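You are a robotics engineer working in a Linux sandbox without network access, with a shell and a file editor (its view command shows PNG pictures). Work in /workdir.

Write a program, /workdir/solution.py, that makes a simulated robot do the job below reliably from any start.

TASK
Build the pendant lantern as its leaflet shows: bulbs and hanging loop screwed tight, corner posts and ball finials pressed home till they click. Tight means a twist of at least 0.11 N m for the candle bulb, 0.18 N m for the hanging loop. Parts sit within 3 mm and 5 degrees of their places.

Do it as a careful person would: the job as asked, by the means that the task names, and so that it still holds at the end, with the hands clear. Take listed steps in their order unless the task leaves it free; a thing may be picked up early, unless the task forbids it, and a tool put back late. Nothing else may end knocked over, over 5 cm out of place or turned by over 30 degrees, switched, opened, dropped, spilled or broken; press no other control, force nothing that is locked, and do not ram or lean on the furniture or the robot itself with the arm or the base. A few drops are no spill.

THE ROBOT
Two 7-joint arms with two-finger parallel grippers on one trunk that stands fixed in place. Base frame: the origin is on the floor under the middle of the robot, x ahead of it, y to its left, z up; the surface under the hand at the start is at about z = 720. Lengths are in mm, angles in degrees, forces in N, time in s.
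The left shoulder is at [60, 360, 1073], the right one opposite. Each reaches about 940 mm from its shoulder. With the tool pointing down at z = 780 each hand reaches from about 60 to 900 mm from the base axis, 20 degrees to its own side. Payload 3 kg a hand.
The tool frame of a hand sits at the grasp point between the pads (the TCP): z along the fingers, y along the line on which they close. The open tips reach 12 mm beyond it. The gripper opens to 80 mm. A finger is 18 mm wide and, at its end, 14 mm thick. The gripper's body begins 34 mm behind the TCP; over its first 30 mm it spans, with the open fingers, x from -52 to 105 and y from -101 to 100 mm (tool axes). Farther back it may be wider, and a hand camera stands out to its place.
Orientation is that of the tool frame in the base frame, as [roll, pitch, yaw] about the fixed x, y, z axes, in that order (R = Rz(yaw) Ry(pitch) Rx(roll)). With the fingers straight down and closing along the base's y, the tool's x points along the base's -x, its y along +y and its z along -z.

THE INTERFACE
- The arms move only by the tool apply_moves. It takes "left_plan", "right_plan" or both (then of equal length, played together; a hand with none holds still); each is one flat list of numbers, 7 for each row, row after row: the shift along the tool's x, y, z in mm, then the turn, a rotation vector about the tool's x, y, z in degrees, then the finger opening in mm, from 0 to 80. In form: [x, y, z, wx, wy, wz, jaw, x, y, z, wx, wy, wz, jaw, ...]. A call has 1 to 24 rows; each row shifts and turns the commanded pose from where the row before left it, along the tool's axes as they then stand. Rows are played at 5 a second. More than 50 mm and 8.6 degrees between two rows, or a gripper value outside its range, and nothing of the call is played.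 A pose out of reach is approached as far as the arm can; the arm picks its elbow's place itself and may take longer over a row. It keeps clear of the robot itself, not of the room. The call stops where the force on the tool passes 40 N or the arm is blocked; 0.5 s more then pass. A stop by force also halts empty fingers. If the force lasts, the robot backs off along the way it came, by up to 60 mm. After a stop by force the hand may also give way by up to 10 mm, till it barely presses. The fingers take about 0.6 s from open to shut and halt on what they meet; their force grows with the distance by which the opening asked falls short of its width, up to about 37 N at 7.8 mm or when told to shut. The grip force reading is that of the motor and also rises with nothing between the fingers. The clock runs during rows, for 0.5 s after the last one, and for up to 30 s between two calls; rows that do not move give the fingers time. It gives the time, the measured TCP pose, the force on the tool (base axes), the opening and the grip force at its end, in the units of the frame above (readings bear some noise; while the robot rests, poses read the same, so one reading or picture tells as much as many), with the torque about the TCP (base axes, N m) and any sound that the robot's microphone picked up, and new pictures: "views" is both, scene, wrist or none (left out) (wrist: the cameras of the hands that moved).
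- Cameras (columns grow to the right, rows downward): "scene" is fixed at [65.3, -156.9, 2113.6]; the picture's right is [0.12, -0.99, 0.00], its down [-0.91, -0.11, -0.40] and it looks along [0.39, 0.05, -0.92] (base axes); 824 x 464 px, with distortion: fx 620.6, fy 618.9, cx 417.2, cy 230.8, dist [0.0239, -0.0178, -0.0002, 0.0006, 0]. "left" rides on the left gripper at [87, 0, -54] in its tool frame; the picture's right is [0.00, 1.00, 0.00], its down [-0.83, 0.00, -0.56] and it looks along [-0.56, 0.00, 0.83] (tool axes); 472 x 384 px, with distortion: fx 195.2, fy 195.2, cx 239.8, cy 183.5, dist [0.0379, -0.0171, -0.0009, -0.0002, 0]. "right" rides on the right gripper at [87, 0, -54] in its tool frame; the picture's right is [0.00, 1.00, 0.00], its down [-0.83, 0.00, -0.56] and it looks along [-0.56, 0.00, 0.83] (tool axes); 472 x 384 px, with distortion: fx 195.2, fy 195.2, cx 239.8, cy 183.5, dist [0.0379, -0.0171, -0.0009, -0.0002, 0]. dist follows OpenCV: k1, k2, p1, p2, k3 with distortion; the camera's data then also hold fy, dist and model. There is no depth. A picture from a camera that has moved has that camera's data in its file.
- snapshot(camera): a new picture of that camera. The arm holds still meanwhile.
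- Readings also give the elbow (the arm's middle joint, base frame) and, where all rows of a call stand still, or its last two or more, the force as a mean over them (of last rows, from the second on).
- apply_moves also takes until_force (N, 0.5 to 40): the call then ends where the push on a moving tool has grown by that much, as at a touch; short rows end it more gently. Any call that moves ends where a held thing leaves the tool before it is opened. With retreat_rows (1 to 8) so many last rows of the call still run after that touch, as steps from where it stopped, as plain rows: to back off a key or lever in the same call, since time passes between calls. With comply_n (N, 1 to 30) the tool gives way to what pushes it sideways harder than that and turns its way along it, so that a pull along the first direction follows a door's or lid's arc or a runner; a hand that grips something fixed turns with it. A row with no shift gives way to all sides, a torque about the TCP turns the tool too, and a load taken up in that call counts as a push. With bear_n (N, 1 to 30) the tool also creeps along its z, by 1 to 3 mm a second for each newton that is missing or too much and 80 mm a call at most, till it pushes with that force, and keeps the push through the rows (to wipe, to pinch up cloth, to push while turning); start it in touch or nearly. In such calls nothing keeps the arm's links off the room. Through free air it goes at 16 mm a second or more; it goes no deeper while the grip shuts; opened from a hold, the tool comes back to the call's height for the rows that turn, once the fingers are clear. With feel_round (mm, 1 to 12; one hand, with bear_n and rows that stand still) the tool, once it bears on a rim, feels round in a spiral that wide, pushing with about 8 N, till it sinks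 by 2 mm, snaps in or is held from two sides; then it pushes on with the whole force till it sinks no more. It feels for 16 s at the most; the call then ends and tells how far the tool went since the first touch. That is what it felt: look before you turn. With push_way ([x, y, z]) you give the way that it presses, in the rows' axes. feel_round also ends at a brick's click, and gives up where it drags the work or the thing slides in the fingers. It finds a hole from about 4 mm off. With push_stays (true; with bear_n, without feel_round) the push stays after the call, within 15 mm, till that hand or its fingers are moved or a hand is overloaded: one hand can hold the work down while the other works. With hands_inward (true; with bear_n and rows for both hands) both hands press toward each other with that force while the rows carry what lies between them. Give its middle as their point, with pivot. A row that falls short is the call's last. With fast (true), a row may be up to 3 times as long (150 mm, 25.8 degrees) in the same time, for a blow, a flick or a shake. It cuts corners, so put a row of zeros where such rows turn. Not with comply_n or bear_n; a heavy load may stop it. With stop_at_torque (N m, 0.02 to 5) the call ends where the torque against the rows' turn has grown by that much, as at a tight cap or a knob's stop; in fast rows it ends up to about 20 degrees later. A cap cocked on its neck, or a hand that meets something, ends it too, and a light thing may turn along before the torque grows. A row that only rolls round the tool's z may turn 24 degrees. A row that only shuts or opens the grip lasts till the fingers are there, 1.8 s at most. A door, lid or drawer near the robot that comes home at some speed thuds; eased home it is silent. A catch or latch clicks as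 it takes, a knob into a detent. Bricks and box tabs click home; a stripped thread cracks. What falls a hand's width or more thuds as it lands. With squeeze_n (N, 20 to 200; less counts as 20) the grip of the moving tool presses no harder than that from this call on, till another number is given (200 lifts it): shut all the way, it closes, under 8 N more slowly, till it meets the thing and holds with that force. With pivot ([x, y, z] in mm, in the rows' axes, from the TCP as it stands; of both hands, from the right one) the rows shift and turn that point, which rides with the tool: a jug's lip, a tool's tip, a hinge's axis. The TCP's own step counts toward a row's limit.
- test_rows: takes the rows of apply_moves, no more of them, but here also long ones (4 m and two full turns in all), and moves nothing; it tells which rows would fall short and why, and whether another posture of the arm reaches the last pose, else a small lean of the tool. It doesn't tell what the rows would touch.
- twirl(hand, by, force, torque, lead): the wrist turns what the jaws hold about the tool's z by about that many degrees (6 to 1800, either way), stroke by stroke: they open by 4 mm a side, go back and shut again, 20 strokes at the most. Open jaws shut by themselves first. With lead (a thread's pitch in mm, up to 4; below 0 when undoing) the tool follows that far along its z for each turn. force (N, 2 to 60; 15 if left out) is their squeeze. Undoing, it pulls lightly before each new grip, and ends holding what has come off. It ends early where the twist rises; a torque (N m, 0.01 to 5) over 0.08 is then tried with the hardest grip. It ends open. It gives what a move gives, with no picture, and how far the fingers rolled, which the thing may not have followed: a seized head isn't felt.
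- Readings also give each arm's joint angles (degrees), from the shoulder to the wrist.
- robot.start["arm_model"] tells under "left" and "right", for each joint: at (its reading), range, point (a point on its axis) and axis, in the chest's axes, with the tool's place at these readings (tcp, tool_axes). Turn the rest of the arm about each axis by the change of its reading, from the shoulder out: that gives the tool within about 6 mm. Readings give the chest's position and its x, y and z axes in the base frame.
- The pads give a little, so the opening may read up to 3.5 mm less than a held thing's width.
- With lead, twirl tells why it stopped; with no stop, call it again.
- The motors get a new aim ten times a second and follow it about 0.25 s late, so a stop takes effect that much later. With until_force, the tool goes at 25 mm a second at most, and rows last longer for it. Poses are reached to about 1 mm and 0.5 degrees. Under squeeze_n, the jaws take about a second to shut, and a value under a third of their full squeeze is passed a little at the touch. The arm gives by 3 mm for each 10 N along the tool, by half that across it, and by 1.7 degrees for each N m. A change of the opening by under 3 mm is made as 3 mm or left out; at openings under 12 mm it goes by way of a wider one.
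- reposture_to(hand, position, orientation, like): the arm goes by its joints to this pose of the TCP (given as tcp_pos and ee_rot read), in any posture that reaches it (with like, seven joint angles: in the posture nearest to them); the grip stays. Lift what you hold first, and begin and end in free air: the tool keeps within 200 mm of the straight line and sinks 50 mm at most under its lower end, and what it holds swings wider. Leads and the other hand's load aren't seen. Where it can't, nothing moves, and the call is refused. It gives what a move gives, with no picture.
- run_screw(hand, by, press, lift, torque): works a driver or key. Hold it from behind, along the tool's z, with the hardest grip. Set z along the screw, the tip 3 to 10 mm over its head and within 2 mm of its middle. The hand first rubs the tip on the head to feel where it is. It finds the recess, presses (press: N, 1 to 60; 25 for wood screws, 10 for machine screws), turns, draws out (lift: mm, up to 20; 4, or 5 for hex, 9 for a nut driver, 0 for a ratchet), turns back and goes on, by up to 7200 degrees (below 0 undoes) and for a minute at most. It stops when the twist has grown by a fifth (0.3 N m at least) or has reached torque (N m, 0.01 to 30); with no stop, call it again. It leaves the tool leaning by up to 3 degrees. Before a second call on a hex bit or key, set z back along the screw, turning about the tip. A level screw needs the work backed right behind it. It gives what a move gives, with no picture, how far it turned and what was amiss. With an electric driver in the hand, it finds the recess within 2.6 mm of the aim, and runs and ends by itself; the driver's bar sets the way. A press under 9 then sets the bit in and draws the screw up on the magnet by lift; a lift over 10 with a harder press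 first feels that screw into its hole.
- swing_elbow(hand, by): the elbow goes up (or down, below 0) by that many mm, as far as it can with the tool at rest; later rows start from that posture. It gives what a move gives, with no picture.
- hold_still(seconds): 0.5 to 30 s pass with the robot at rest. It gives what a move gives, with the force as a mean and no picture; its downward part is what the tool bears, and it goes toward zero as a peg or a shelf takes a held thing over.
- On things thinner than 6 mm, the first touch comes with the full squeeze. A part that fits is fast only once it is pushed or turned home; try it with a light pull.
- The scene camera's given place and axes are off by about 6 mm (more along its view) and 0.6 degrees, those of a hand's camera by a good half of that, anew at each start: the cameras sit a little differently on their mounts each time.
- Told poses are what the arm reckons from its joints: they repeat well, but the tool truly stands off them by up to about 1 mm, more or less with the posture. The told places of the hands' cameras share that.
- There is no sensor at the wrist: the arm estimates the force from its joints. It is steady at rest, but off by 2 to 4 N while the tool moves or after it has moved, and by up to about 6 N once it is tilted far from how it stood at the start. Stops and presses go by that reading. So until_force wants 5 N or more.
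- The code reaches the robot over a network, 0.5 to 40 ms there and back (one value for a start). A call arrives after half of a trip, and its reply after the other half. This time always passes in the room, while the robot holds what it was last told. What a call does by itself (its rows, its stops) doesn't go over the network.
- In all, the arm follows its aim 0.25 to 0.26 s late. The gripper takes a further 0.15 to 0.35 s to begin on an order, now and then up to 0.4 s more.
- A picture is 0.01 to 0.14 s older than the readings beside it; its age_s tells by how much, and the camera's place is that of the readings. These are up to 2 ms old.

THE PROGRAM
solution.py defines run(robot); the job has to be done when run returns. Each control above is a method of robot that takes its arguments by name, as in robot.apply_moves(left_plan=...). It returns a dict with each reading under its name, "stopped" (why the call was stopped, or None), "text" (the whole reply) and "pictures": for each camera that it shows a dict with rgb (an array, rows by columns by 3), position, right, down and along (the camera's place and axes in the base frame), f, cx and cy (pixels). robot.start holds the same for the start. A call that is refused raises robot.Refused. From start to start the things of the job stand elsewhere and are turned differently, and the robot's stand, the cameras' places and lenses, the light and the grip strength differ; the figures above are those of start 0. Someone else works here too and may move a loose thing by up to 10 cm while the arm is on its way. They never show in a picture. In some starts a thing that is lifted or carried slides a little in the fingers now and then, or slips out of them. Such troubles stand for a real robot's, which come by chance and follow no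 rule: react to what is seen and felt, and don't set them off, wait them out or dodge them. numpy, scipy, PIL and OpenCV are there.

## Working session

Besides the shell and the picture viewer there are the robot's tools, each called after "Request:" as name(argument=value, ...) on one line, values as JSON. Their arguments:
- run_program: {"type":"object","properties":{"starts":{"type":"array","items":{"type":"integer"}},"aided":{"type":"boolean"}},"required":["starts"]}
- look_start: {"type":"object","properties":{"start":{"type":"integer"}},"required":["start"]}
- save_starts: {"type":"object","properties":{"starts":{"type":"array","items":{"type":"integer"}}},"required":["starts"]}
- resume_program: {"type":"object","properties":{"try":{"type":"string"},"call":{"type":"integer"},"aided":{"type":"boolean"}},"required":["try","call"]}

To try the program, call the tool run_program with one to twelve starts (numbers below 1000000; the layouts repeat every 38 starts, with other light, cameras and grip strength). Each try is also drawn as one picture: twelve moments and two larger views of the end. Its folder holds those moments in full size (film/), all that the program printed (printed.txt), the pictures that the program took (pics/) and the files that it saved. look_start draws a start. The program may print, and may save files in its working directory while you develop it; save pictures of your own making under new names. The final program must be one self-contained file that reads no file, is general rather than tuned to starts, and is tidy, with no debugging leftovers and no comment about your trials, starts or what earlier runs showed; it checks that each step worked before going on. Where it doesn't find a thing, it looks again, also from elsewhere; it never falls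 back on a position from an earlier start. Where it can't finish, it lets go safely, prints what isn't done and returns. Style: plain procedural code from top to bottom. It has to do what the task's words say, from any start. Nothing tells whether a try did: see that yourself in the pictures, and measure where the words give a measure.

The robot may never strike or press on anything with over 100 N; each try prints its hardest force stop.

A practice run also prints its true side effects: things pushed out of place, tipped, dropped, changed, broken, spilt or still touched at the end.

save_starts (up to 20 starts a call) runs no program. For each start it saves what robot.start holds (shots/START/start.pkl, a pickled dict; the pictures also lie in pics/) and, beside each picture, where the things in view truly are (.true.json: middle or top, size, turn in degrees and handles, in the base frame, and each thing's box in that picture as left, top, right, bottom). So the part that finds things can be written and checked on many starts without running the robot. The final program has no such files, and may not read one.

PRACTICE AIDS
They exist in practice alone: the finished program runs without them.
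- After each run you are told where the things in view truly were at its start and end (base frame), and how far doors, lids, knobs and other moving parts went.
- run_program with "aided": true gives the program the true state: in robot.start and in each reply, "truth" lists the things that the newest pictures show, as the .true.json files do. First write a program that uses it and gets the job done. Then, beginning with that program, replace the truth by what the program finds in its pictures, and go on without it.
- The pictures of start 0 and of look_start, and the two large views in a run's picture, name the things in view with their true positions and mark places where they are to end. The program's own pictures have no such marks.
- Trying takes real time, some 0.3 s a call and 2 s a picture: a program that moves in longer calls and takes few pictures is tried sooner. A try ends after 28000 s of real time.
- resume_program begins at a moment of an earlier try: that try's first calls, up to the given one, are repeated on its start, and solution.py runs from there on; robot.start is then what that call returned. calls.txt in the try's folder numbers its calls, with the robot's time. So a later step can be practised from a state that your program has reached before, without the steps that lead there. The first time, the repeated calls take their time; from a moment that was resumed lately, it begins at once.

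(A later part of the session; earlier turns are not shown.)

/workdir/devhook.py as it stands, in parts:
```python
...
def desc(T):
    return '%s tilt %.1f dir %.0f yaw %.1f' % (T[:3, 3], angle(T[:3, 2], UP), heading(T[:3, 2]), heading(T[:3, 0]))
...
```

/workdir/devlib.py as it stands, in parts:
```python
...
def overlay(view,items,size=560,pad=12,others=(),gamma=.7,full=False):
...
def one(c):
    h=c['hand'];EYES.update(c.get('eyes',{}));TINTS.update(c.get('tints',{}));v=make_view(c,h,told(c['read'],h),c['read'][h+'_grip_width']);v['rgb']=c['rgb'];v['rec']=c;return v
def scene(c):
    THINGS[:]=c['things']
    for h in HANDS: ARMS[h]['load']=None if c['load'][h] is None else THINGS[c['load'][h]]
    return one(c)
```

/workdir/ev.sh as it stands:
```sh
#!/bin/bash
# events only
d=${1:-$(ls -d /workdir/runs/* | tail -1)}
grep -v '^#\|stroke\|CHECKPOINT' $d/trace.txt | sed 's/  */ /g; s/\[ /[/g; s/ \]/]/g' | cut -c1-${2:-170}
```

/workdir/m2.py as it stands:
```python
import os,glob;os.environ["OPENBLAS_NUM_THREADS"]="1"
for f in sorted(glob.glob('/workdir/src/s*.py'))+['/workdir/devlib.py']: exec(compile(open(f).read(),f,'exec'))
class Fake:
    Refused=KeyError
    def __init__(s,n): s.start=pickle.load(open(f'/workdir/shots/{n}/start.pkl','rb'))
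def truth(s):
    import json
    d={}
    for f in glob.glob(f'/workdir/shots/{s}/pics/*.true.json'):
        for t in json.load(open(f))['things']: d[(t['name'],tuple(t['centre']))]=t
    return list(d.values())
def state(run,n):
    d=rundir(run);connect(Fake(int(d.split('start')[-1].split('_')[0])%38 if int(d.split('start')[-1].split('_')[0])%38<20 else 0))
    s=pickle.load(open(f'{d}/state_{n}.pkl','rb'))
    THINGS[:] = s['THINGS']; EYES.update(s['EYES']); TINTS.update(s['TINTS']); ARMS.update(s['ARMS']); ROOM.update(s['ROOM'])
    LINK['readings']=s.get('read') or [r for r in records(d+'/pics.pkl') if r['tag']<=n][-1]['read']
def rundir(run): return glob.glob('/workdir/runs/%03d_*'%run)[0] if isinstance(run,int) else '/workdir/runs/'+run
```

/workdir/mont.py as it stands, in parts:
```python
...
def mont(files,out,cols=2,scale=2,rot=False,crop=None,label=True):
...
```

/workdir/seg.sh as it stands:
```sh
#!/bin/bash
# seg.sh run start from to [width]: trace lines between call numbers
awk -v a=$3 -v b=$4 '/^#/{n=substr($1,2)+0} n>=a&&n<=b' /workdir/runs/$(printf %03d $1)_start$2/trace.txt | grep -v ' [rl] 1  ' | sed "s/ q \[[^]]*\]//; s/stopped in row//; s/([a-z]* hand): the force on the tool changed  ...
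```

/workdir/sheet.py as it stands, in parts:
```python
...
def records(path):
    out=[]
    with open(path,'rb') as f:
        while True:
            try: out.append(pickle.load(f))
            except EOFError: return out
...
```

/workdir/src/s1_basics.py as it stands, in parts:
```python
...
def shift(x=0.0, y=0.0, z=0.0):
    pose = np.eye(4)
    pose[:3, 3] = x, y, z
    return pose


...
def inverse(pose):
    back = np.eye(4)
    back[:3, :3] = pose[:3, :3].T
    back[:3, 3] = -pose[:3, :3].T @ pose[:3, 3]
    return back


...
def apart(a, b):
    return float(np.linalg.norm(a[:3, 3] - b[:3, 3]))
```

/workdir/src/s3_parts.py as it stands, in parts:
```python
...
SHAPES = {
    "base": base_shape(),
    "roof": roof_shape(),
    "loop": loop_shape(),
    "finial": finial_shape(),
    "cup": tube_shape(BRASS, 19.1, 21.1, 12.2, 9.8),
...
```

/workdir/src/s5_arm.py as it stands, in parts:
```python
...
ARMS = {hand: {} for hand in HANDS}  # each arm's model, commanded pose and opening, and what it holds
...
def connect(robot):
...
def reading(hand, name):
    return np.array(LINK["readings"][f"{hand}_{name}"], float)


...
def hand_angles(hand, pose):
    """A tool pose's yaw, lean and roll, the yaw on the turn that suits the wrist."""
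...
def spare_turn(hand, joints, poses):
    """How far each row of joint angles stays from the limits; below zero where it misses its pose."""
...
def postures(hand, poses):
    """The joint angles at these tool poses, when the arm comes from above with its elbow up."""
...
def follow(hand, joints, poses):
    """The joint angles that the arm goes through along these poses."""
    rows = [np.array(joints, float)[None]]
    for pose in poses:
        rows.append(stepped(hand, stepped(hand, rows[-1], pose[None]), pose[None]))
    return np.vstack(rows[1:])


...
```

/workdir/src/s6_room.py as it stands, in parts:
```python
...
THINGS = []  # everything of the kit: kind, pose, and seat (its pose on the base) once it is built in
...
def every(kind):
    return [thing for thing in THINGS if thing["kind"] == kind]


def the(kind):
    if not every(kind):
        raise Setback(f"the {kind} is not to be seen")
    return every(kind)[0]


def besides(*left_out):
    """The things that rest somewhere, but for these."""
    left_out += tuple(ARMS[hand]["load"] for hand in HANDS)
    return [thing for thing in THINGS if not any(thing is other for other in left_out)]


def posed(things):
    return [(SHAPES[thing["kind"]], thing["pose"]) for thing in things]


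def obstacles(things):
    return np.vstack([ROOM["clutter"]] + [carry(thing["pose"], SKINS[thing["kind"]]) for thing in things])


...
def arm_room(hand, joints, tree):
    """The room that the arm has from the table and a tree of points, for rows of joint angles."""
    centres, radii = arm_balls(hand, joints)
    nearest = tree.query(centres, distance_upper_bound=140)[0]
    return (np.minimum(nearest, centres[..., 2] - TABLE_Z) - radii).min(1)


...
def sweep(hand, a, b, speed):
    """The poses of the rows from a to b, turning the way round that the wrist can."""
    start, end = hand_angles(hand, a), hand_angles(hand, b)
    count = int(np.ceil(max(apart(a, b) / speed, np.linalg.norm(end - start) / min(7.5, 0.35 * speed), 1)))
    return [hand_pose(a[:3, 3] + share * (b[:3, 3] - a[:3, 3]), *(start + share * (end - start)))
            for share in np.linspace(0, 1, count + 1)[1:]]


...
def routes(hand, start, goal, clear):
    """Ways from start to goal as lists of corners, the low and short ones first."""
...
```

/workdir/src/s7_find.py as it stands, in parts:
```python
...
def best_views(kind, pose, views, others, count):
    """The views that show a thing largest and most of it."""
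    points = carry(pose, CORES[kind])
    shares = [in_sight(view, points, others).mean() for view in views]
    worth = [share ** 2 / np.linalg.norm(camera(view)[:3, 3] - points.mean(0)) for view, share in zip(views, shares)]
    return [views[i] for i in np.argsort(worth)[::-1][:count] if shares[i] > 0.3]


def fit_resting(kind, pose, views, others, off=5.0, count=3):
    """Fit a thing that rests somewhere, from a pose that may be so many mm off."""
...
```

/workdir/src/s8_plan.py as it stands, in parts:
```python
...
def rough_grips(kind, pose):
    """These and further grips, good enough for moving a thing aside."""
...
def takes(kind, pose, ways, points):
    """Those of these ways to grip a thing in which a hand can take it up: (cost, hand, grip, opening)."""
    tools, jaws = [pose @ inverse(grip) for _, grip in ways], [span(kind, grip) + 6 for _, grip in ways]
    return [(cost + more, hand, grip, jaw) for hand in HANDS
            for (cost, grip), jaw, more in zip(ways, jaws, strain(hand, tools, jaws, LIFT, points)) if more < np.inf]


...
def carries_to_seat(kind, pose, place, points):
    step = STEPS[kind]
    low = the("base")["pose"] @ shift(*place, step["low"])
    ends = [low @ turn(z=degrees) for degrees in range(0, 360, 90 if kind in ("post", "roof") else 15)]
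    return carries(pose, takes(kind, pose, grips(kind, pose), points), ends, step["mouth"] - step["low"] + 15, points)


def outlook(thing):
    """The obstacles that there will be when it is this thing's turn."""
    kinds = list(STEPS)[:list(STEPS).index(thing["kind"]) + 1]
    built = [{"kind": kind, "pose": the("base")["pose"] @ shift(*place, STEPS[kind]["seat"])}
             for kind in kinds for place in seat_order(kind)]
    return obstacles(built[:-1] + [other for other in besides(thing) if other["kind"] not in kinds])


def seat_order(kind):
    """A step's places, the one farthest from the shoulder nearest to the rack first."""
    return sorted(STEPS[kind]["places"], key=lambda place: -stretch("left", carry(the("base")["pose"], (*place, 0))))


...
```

View /workdir/runs/029_start5/film.png

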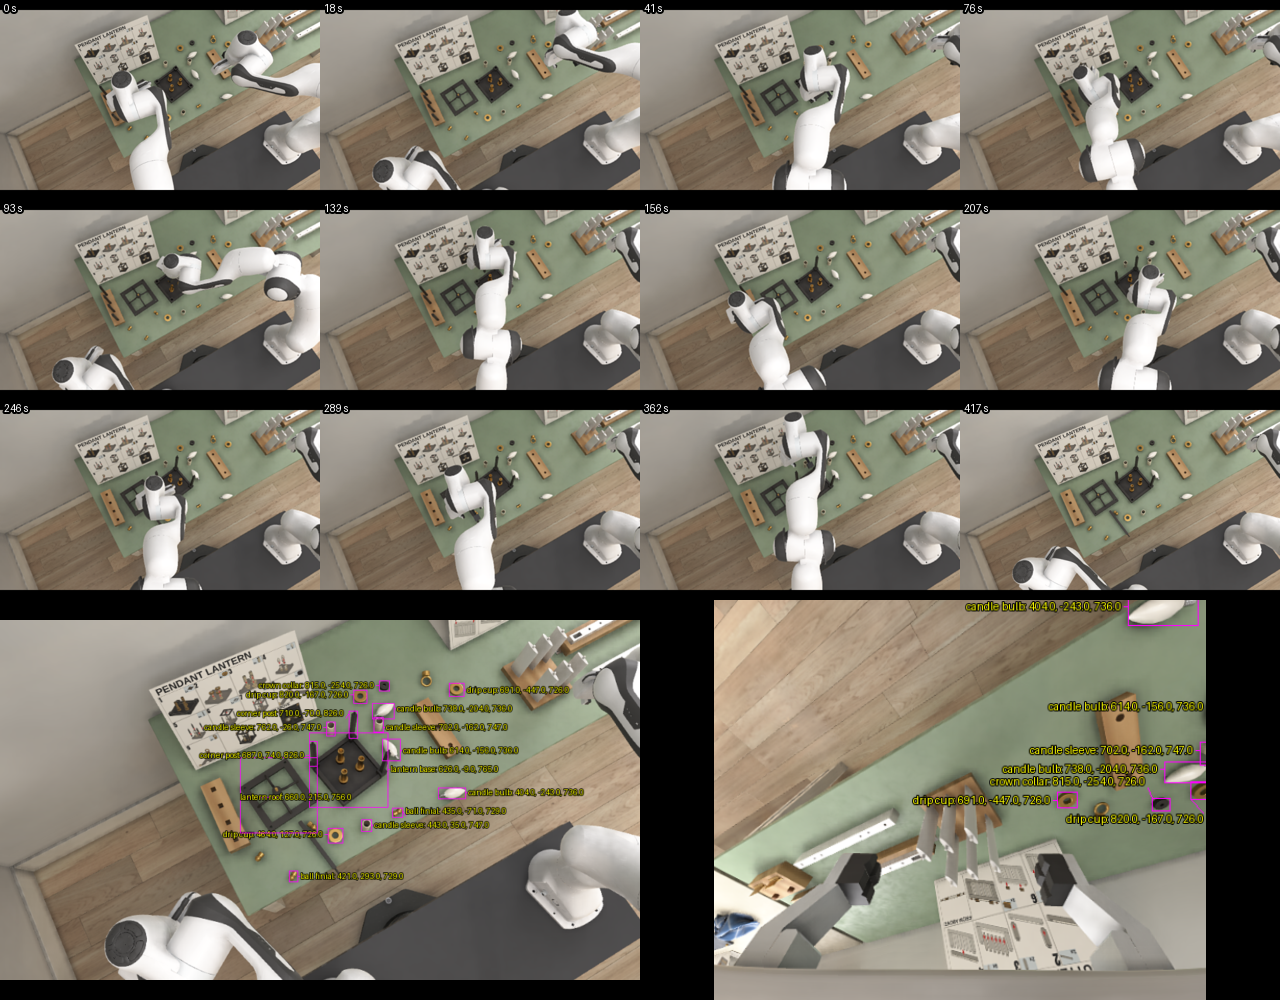

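```bash
cd /workdir && cat >> m2.py <<'E'
def recs(run,s):
    connect(Fake(s%38 if s%38<20 else 0));return records('/workdir/runs/%03d_start%d/pics.pkl'%(run,s))
def st(run,s,n): state('%03d_start%d'%(run,s),n)
def at(R,n): return next(i for i,r in enumerate(R) if r['tag']>=n)
def shown(rec,kinds=None,size=480,full=True,things=None):
    v=scene(rec)
    if things is not None: THINGS[:]=things
    items=[(SHAPES[t['kind']],v['tool']@t['grip'] if t is ARMS[v['hand']]['load'] else t['pose']) for t in THINGS if kinds is None or t['kind'] in kinds]
    im=overlay(v,items,size=size,full=full);cv2.putText(im,'#%d'%rec['tag'],(3,15),0,.5,(0,0,255),1);return im
E
cat > t.py <<'E'
exec(open('m2.py').read())
R=recs(29,5);ims=[shown(R[at(R,212)])]
R=recs(29,11);ims+=[shown(R[at(R,93)],['loop'])]
i=at(R,756);scene(R[-1]);L=the('loop');print(desc(L['pose']));T=list(THINGS)
V=[one(r) for r in R[-12:]];b=best_views('loop',L['pose'],V,posed(besides(L)),1)
ims+=[shown(b[0]['rec'],['loop'],things=T)]
R=recs(29,12);ims+=[shown(R[k],['loop']) for k in (-2,-1)]
R=recs(29,3);ims+=[shown(R[-1],['roof'])]
mont(ims,'v/a.png',cols=3,scale=1)
E
python3 t.py; ./seg.sh 29 12 735 752 200; ./ev.sh runs/029_start3 | grep -v 'fit\|held' | tail -9
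```

```text
[ 872.85 -130.16  720.  ] tilt 0.0 dir -65 yaw -45.6
#735 t1105 r 22 [911.6 -158.2 780.6] [202.9 44.8 -0.1] F [-3.6 0.5 -1.] w 60.2 0.0 
#737 look 153
 fit loop look_again moved [-0.8 -0.1 0.1] [-0.1 -0.4 0.1] agree 0.66 
 fit loop look_again moved [-5.2 0.6 0.] [-0. -0.8 0.2] agree 0.12 
#738 t1107 r 4 jaw [911.7 -158.1 781.] [202.9 44.8 -0.1] F [-3.5 0.4 -0.8] w 60.2 0.1 
#740 t1110 r 8 uf10.0} [910.7 -158.1 735.4] [202.5 45.2 -0.2] F [-4.1 1.2 1.] w 60.2 0.2 
#741 t1112 r 4 jaw [910.8 -157.9 735.8] [202.5 45.3 -0.1] F [-3.5 1.9 2.] w 33.2 39.7 
#742 t1114 r 6 [910.2 -158.1 780.3] [202.5 45.2 -0.2] F [-3.5 0.1 -2.1] w 7.0 40.0 
#743 t1121 r 24 [552.4 -166.5 960.1] [169.1 11.5 0.] F [0.3 1.8 -0.6] w 7.0 40.0 
#744 t1126 r 24 [440.2 68.9 801.8] [113.2 44.9 -0.1] F [-0.3 0.2 -0.7] w 7.0 39.7 
#745 t1127 r 2 [439.4 68.8 779.7] [113.2 45. -0.1] F [0.7 0.5 -1.2] w 7.0 40.1 
#746 t1130 r 12 uf7.0} [440.1 69.1 746.4] [113.2 45. -0.1] F [0.3 1.1 0.6] w 7.0 40.0 11 FORCE 
SETBACK something is in the way of setting the loop down ['build', 'build_in', 'bring', 'transfer', 'set_down']
#747 t1131 r 3 [440.4 68.8 765.9] [113.1 45. -0.1] F [0.9 0.5 -2.6] w 7.0 40.2 
#748 t1142 r 24 [528.6 -167.2 961.] [166.5 8.9 0.2] F [-2.2 0.3 -1.2] w 7.0 40.4 
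#749 t1147 r 24 [910.5 -159.9 802.6] [202.2 45.2 -0.1] F [-2.3 -0.1 0.2] w 7.0 39.6 
#750 t1148 r 2 [909.8 -160.4 780.] [202.2 45.1 -0.1] F [-2.6 0.9 -1.3] w 7.0 40.4 
#751 t1151 r 12 uf7.0} [910.3 -159.9 746.3] [202.3 45.1 -0.1] F [-3.1 0.7 1.1] w 7.0 39.7 12 FORCE 
SETBACK something is in the way of setting the loop down ['build', 'free_hand', 'set_down']
#752 t1152 r 3 [910.6 -160.2 766.4] [202.2 45.1 -0.1] F [-2.9 1.6 -1.8] w 7.0 40.0 
 SEAT roof [-0.6 -0.4 -0.4] 0.96
PLAN finial right [559.1 125.3 728.] tilt 88.0 dir 40 yaw 129.7 pick [39.7 -2. 0.] to [772.6 -133.3 916.] [88.7 -90. 0.]
SETBACK there is no clear way for the right hand ['build', 'build_in', 'bring', 'transfer', 'take', 'travel']
PLAN finial right [559.1 125.6 728.] tilt 88.1 dir 39 yaw 129.5 pick [39.5 -1.9 0.] to [772.4 -133.7 916.] [88.8 -90. 0.]
SETBACK there is no clear way for the right hand ['build', 'build_in', 'bring', 'transfer', 'take', 'travel']
PLAN finial right [559.4 125.5 728.] tilt 88.1 dir 40 yaw 130.4 pick [40.4 -1.9 0.] to [772.7 -133.7 916.] [88.9 -90. 0.]
SETBACK there is no clear way for the right hand ['build', 'build_in', 'bring', 'transfer', 'take', 'travel']
PLAN finial right [559.3 125.3 728.1] tilt 88.1 dir 42 yaw 131.9 pick [41.9 -1.9 -0.] to [772.8 -133.6 916.] [88.9 -90. 0.]
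SETBACK there is no clear way for the right hand ['build', 'build_in', 'bring', 'transfer', 'take', 'travel']
```

View /workdir/v/a.png

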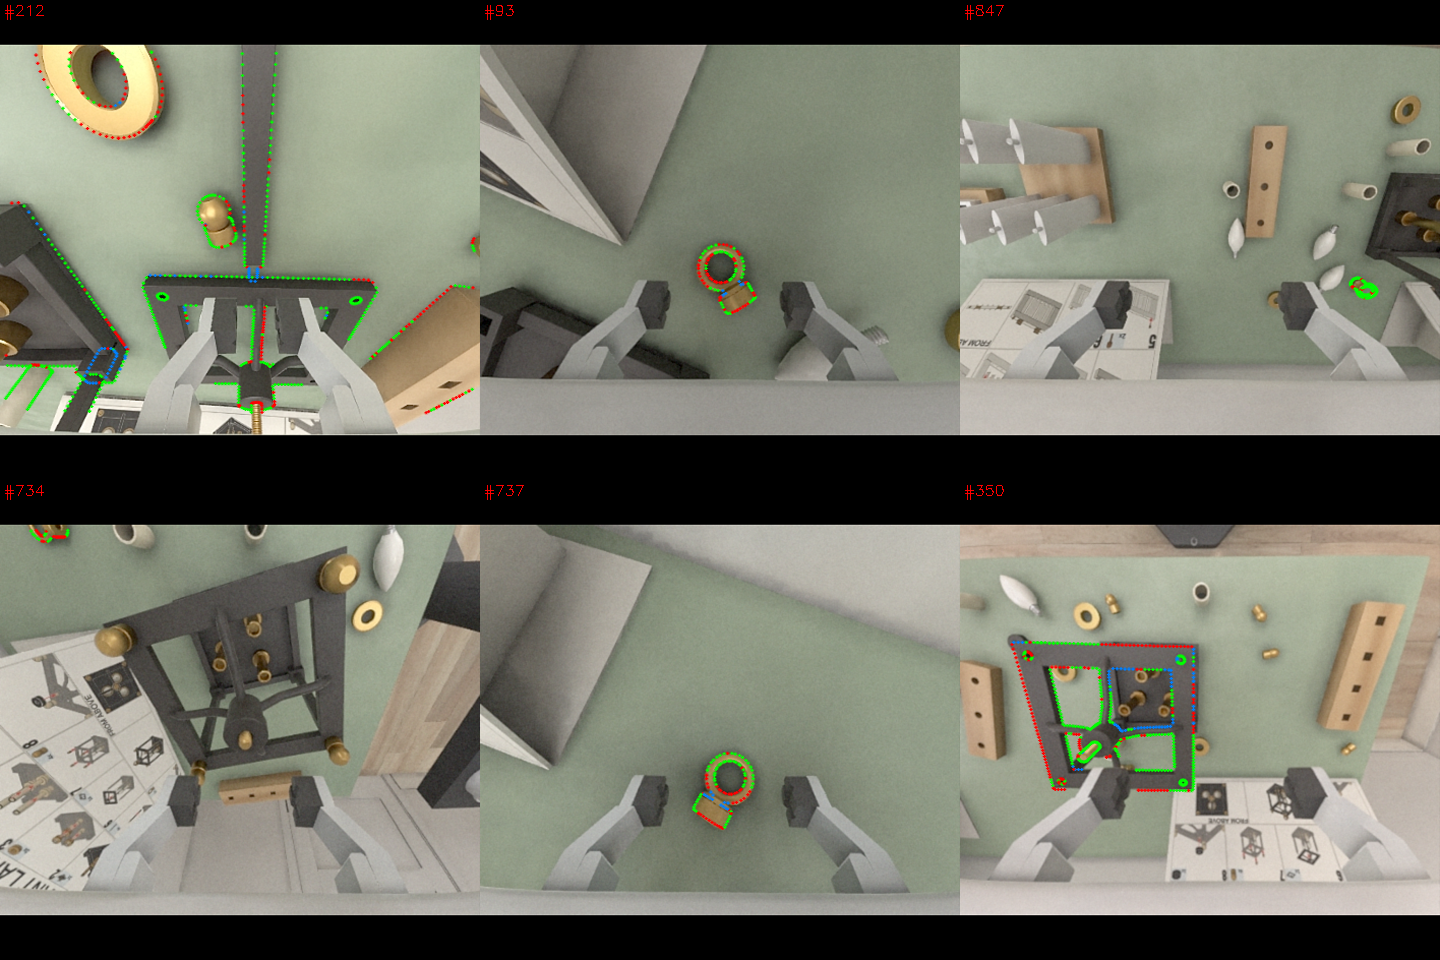

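```bash
cd /workdir && cat > stats.py <<'E'
import re,glob,sys,numpy as np,collections
E=collections.defaultdict(list);P=collections.defaultdict(list)
for d in sorted(glob.glob('/workdir/runs/%03d_*'%int(sys.argv[1]))):
    s=d.split('start')[-1];n=0;pressed=False;pecks=0;kind=None;out=[]
    for l in open(d+'/trace.txt'):
        if l[0]=='#': n=l.split()[0]
        if l.startswith('PLAN'): pressed=False;kind=l.split()[1];pecks=0;last=None
        if "until_force': 28" in l: pressed=True
        if l.startswith('   PECK'): pecks+=1
        if l.startswith('   SEAT'): P[kind].append(pecks)
        if l.startswith('   held') and not pressed:
            v=np.array(l[l.index('[')+1:l.index(']')].split(),float);a,b=map(float,l.split()[-1].split('/'))
            if np.linalg.norm(v)<25:
                E[kind].append([*v,b-a])
                if (np.linalg.norm(v)>3 or abs(a-b)>4.5) and (last is None or np.linalg.norm(v-last)>1.5): out.append('%s %s %s %.0f/%.0f'%(n,kind,v.tolist(),a,b));last=v
    if out: print(s,'; '.join(out))
for k,v in E.items(): print(k,len(v),'mean',np.mean(v,0).round(1),'sd',np.std(v,0).round(1),'pecks',dict(collections.Counter(P[k])))
print({k:dict(collections.Counter(P[k])) for k in P if k not in E})
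E
python3 stats.py 29; ./seg.sh 29 11 363 425 120 | grep 'fit finial\|held\|uf7' | head -34
cat > t.py <<'E'
exec(open('m2.py').read())
import re
n=[int(re.findall(r'\d+',f)[-1]) for f in glob.glob('runs/029_start3/state*')];print(sorted(n))
n=[int(re.findall(r'\d+',f)[-1]) for f in glob.glob('runs/029_start11/state*')];print(sorted(n))
E
python3 t.py
```

```text
6 #1222 collar [4.6, 0.3, -1.9] 0/1
post 71 mean [ 0.7 -0.  -0.3 -0.1] sd [0.9 0.6 0.4 0.3] pecks {0: 31}
roof 28 mean [ 0.2 -0.3 -0.3 -0.2] sd [0.5 0.6 0.4 0.1] pecks {0: 7}
finial 87 mean [ 0.3 -0.1  0.   0.9] sd [0.7 0.7 0.9 1.3] pecks {0: 22}
collar 26 mean [ 1.7  0.1 -0.8  0.2] sd [1.8 0.4 0.9 0.5] pecks {0: 5}
{'loop': {0: 3}}
 fit finial check_seat moved [0.7 -0.2 -0.4] [0. 0. -0.] agree 0.88 ERR [0.2 -0.3 -0.6] tilt 0.0/0.0
 fit finial look_again moved [-1.5 -0.9 -0.] [-0. -1.5 -0.1] agree 0.62 ERR [-2.2 -1. -0.5] tilt 87.9/86.0
 fit finial look_again moved [0.4 0.5 -0.] [-0. 1.3 0.] agree 0.54 ERR [-0.2 0.4 -0.5] tilt 87.9/86.0
 held finial true-belief in tool [1.6 -0.2 1.3] tilt 87.9/86.0
 fit finial seen_grip moved [0.6 0.3 -0.2] [0.1 0. -0.] agree 0.60 ERR [-1.2 -0.8 0.] tilt 88.0/86.0
 fit finial seen_grip moved [1. 0.4 0.5] [0.1 0. -0.1] agree 0.60 ERR [-0.8 -0.6 0.7] tilt 88.0/86.0
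 held finial true-belief in tool [2. 0. 0.6] tilt 0.3/2.0
 fit finial seen_grip moved [-0. -0.4 -1.4] [0.1 0. -0.] agree 0.80 ERR [-0.1 -1.1 0.6] tilt 0.4/2.0
 fit finial seen_grip moved [0.1 2.3 -2.] [0. 0.1 0.1] agree 0.94 ERR [0.1 1.7 -0.1] tilt 0.4/2.0
 held finial true-belief in tool [-1.4 0.4 1.3] tilt 0.3/2.0
#383 t652 l 3 uf7.0} [790.7 29.4 946.7] [-91. -54.9 0.3] F [-0.3 0. -0.2] w 16.7 27.1 
 held finial true-belief in tool [-0.8 0.4 1.7] tilt 0.3/2.0
#386 t653 l 2 uf7.0} [790.9 27.3 944.4] [-91.6 -54.9 0.3] F [-0.8 0.4 -1.] w 16.7 27.0 
 fit finial seen_grip moved [0. 0. 0.] [0. 0. -0.] agree 0.89 ERR [-0.4 1.9 0.3] tilt 0.3/2.0
 fit finial seen_grip moved [0. 0.6 -0.1] [0.8 0. 0.] agree 0.89 ERR [-0.4 2.4 0.2] tilt 0.9/2.0
#388 t656 l 7 uf7.0} [791.2 27.4 940.] [-91.5 -54.9 0.3] F [-1.1 0.3 0.5] w 16.7 27.7 6 FORCE 
#391 t659 l 7 uf7.0} [790.5 29.5 940.] [-92.1 -55.3 -0.3] F [-0.4 0.4 1.] w 16.7 27.0 6 FORCE 
#394 t662 l 7 uf7.0} [791.2 26.3 939.9] [-92.1 -54.8 0.3] F [-0.5 0.5 0.1] w 16.7 27.1 6 FORCE 
#397 t666 l 7 uf7.0} [788.8 28.4 939.9] [-91.7 -55.1 -0.1] F [-1.2 0.9 0.5] w 16.7 27.3 6 FORCE 
#400 t669 l 7 uf7.0} [791.3 27.1 940.] [-91.8 -55.1 -0.1] F [-0.6 1.4 1.] w 16.7 27.0 6 FORCE 
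#403 t673 l 7 uf7.0} [789.7 27.6 939.8] [-92.2 -55.2 0.4] F [-1.2 1.5 0.2] w 16.7 27.4 6 FORCE 
#406 t676 l 7 uf7.0} [792.4 28. 939.8] [-91.7 -54.6 -0.1] F [-1.3 0.1 -0.8] w 16.7 27.6 7 FORCE 
 held finial true-belief in tool [-1.2 0.4 1.2] tilt 0.2/2.0
 fit finial seen_grip moved [0. 0.1 0.] [0.1 -0. 0.] agree 0.79 ERR [-0.3 1.7 -0.3] tilt 0.2/2.0
 fit finial seen_grip moved [0. 0.2 0.1] [1.4 0. -0.] agree 0.76 ERR [-0.3 1.8 -0.3] tilt 1.3/2.0
 held finial true-belief in tool [-1. 0.2 1.] tilt 0.3/1.0
#415 t683 l 3 uf7.0} [790.8 30.1 947.3] [-91.2 -55.2 -0.1] F [-0.8 0.1 -0.6] w 16.7 26.5 
 held finial true-belief in tool [-1.3 0.5 0.9] tilt 0.0/2.0
#418 t684 l 2 uf7.0} [791.1 29.4 943.7] [-91.7 -55.1 0.1] F [-1.1 0.5 -1.1] w 16.7 26.5 
 fit finial seen_grip moved [-0. 0. 0.] [0. -0. 0.] agree 0.88 ERR [-0.5 1.5 -0.6] tilt 0.0/2.0
 fit finial seen_grip moved [-0. -0. 0.1] [1.5 -0. 0.] agree 0.87 ERR [-0.5 1.5 -0.5] tilt 1.4/2.0
#420 t687 l 7 uf7.0} [790.7 29.1 932.8] [-91.6 -55.1 0.1] F [-0.9 1.9 -0.8] w 16.7 26.9 
 fit finial check_seat moved [0.3 0.1 0.3] [0. -0. 0.] agree 0.88 ERR [-0.7 0.1 0.1] tilt 0.0/0.0
[68, 106, 136, 166, 194, 221, 266, 308, 350]
[68, 142, 172, 200, 230, 258, 303, 334, 363, 425, 476, 504, 575, 696, 724, 754, 796, 837, 878]
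```

```bash
cd /workdir && cat > t.py <<'E'
exec(open('m2.py').read())
st(29,3,221)
t=min(every('finial'),key=lambda t:np.linalg.norm(t['pose'][:2,3]-(559,125)))
print([ (desc(x['pose'])) for x in every('finial')])
place=seat_order('finial')[0]
ways=carries_to_seat('finial',t['pose'],place,obstacles(besides(t)));print([(round(w[0],1),w[1]) for w in ways[:10]])
_,h,g,e=ways[0];P=t['pose']@inverse(g);G=shift(z=45)@P;tree=cKDTree(obstacles(besides()))
J=postures(h,[P,G]);print(J,arm_room(h,J,tree),spare_turn(h,J,np.array([P,G])))
j0=reading(h,'joint angles');print(j0)
for k,c in enumerate(routes(h,ARMS[h]['aim'],G,lambda a,b:True)):
    if k%25: continue
    rows=[p for a,b in zip([ARMS[h]['aim']]+c,c+[P]) for p in sweep(h,a,b,30)];A=follow(h,j0,rows)
    print(k,len(c),spare_turn(h,A,np.array(rows)).min().round(),arm_room(h,A,tree).min().round(),arm_room(h,A,tree)[-1].round(),A[-1].round())
for n in (142,754):
    st(29,11,n);L=the('loop');print(desc(L['pose']),desc(the('base')['pose']))
    for pts in (obstacles(besides(L)),outlook(L)):
        print([(round(c,1),h,hand_angles(h,L['pose']@inverse(g)).round()) for c,h,g,j in takes('loop',L['pose'],rough_grips('loop',L['pose']),pts)])
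E
python3 t.py
```

```text
['[559.13 125.27 728.  ] tilt 88.0 dir 40 yaw 129.7', '[639.25 147.88 728.02] tilt 87.9 dir 103 yaw -167.4', '[ 568.18 -112.79  728.02] tilt 88.0 dir -161 yaw -71.0', '[827.85 359.09 728.06] tilt 87.9 dir -38 yaw 52.0']
[(np.float64(10.0), 'right'), (np.float64(10.2), 'right'), (np.float64(10.6), 'right'), (np.float64(10.9), 'right'), (np.float64(10.9), 'right'), (np.float64(11.6), 'right'), (np.float64(11.8), 'right'), (np.float64(14.6), 'right'), (np.float64(17.3), 'right'), (np.float64(17.4), 'right')]
[[44.23 55.84 -0.11 84.83 -0.1  37.37  4.51]
 [44.22 50.31 -0.1  87.47 -0.12 40.26  4.51]] [17.42 41.52] [43.16 48.69]
[-49.5 -31.7  16.  147.4   9.2  63.9 -10.1]
0 1 18.0 -21.0 -21.0 [ 16.  64.  36.  82. -46.  47.  28.]
25 5 18.0 -24.0 -24.0 [ 11.  68.  43.  81. -54.  50.  31.]
50 5 18.0 -17.0 -17.0 [ 19.  62.  31.  83. -40.  44.  25.]
75 4 19.0 -16.0 -16.0 [ 20.  62.  30.  83. -39.  44.  25.]
100 3 15.0 -22.0 -22.0 [ 15.  65.  37.  82. -48.  47.  29.]
125 4 21.0 -21.0 -21.0 [ 15.  65.  36.  82. -47.  47.  28.]
150 4 26.0 -21.0 -21.0 [ 16.  65.  36.  82. -47.  47.  28.]
175 4 17.0 -22.0 -22.0 [ 14.  65.  38.  82. -49.  48.  29.]
200 4 -65.0 53.0 53.0 [-111.  -62.  150.   83.   39.   44.  -16.]
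225 5 24.0 -20.0 -20.0 [ 16.  64.  35.  82. -45.  46.  27.]
250 5 10.0 -22.0 -22.0 [ 14.  66.  39.  82. -50.  48.  29.]
275 5 20.0 -22.0 -22.0 [ 15.  65.  37.  82. -48.  47.  29.]
300 4 21.0 -21.0 -21.0 [ 15.  65.  37.  82. -47.  47.  28.]
325 3 13.0 -24.0 -24.0 [ 12.  67.  42.  82. -53.  50.  30.]
350 4 -1.0 -24.0 -24.0 [ 11.  68.  43.  81. -54.  50.  31.]
375 4 23.0 -22.0 -22.0 [ 14.  65.  38.  82. -49.  48.  29.]
400 4 -1.0 -23.0 -23.0 [ 13.  67.  40.  82. -52.  49.  30.]
425 4 -60.0 57.0 57.0 [-108.  -64.  145.   82.   45.   46.  -19.]
450 5 8.0 -24.0 -24.0 [ 11.  68.  43.  81. -54.  50.  31.]
[ 872.72 -131.59  720.  ] tilt 0.0 dir -22 yaw -39.6 [715.5  -47.25 720.  ] tilt 0.0 dir 0 yaw 178.9
[]
[]
[ 873.41 -129.45  720.  ] tilt 0.0 dir -48 yaw -40.2 [716.48 -48.02 720.  ] tilt 0.0 dir 0 yaw 178.6
[]
[]
```

```bash
cd /workdir && ./seg.sh 29 6 1205 1222 150 | grep 'collar\|jaw\|look'; cat > t.py <<'E'
exec(open('m2.py').read())
R=recs(29,6);i=at(R,1222)
ims=[shown(R[k],['collar'],full=False,size=400) for k in (i-3,i-2,i-1)]
def near(rec,kind):
    v=scene(rec);t=ARMS[v['hand']]['load']
    if t: P=v['tool']@t['grip']
    else:
        t=min(every(kind),key=lambda t:apart(t['pose'],v['tool']));P=fit_resting(kind,t['pose'],[v],posed(besides(t)),4)[0]
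    return overlay(v,[(SHAPES[kind],P)],size=400)
ims+=[near(R[51],'finial'),near(R[52],'finial')]
R=recs(29,11);ims+=[near(R[at(R,365)],'finial'),near(R[at(R,365)+1],'finial'),near(R[at(R,70)],'finial')]
mont(ims,'v/a.png',cols=4,scale=0.9)
E
python3 t.py
```

```text
#1208 look 260
 fit collar look_again moved [-0.1 0.2 -0.] [-0. -0. -0.] agree 0.89 ERR [0.7 -0.5 -0.] tilt 0.0/0.0
#1209 t1835 r 4 jaw [518.9 -136.5 777.5] [0.1 -0. 0.1] F [-2.1 0.4 0.7] w 46.6 0.1 {'stops so far': '1, the hardest at 42 N'}
#1212 t1840 r 4 jaw [519. -135.4 733.4] [0.2 -0. 0.1] F [-1.6 1.3 0.8] w 30.4 27.5 {'stops so far': '1, the hardest at 42 N'}
#1215 look 261
 held collar true-belief in tool [0.7 -0.5 0.1] tilt 0.1/0.0
 fit collar seen_grip moved [1.1 0.1 -0.5] [-0. 0.7 0.] agree 0.84 ERR [1.8 0.6 -0.4] tilt 0.7/0.0
 fit collar seen_grip moved [3.4 0.1 -2.] [-0. 0.5 0.] agree 0.97 ERR [4.1 0.6 -1.9] tilt 0.5/0.0
#1219 look 262
 held collar true-belief in tool [0.6 0.5 0.3] tilt 0.1/0.0
 fit collar seen_grip moved [1.1 0.2 -0.3] [0. 0.2 -0.] agree 0.91 ERR [1.7 -0.2 0.] tilt 0.1/0.0
 fit collar seen_grip moved [3.6 0.4 -2.] [0. -1.3 0.] agree 1.00 ERR [4.3 -0. -1.7] tilt 1.4/0.0
#1222 look 263
 held collar true-belief in tool [4.6 0.3 -1.9] tilt 0.1/1.0
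```

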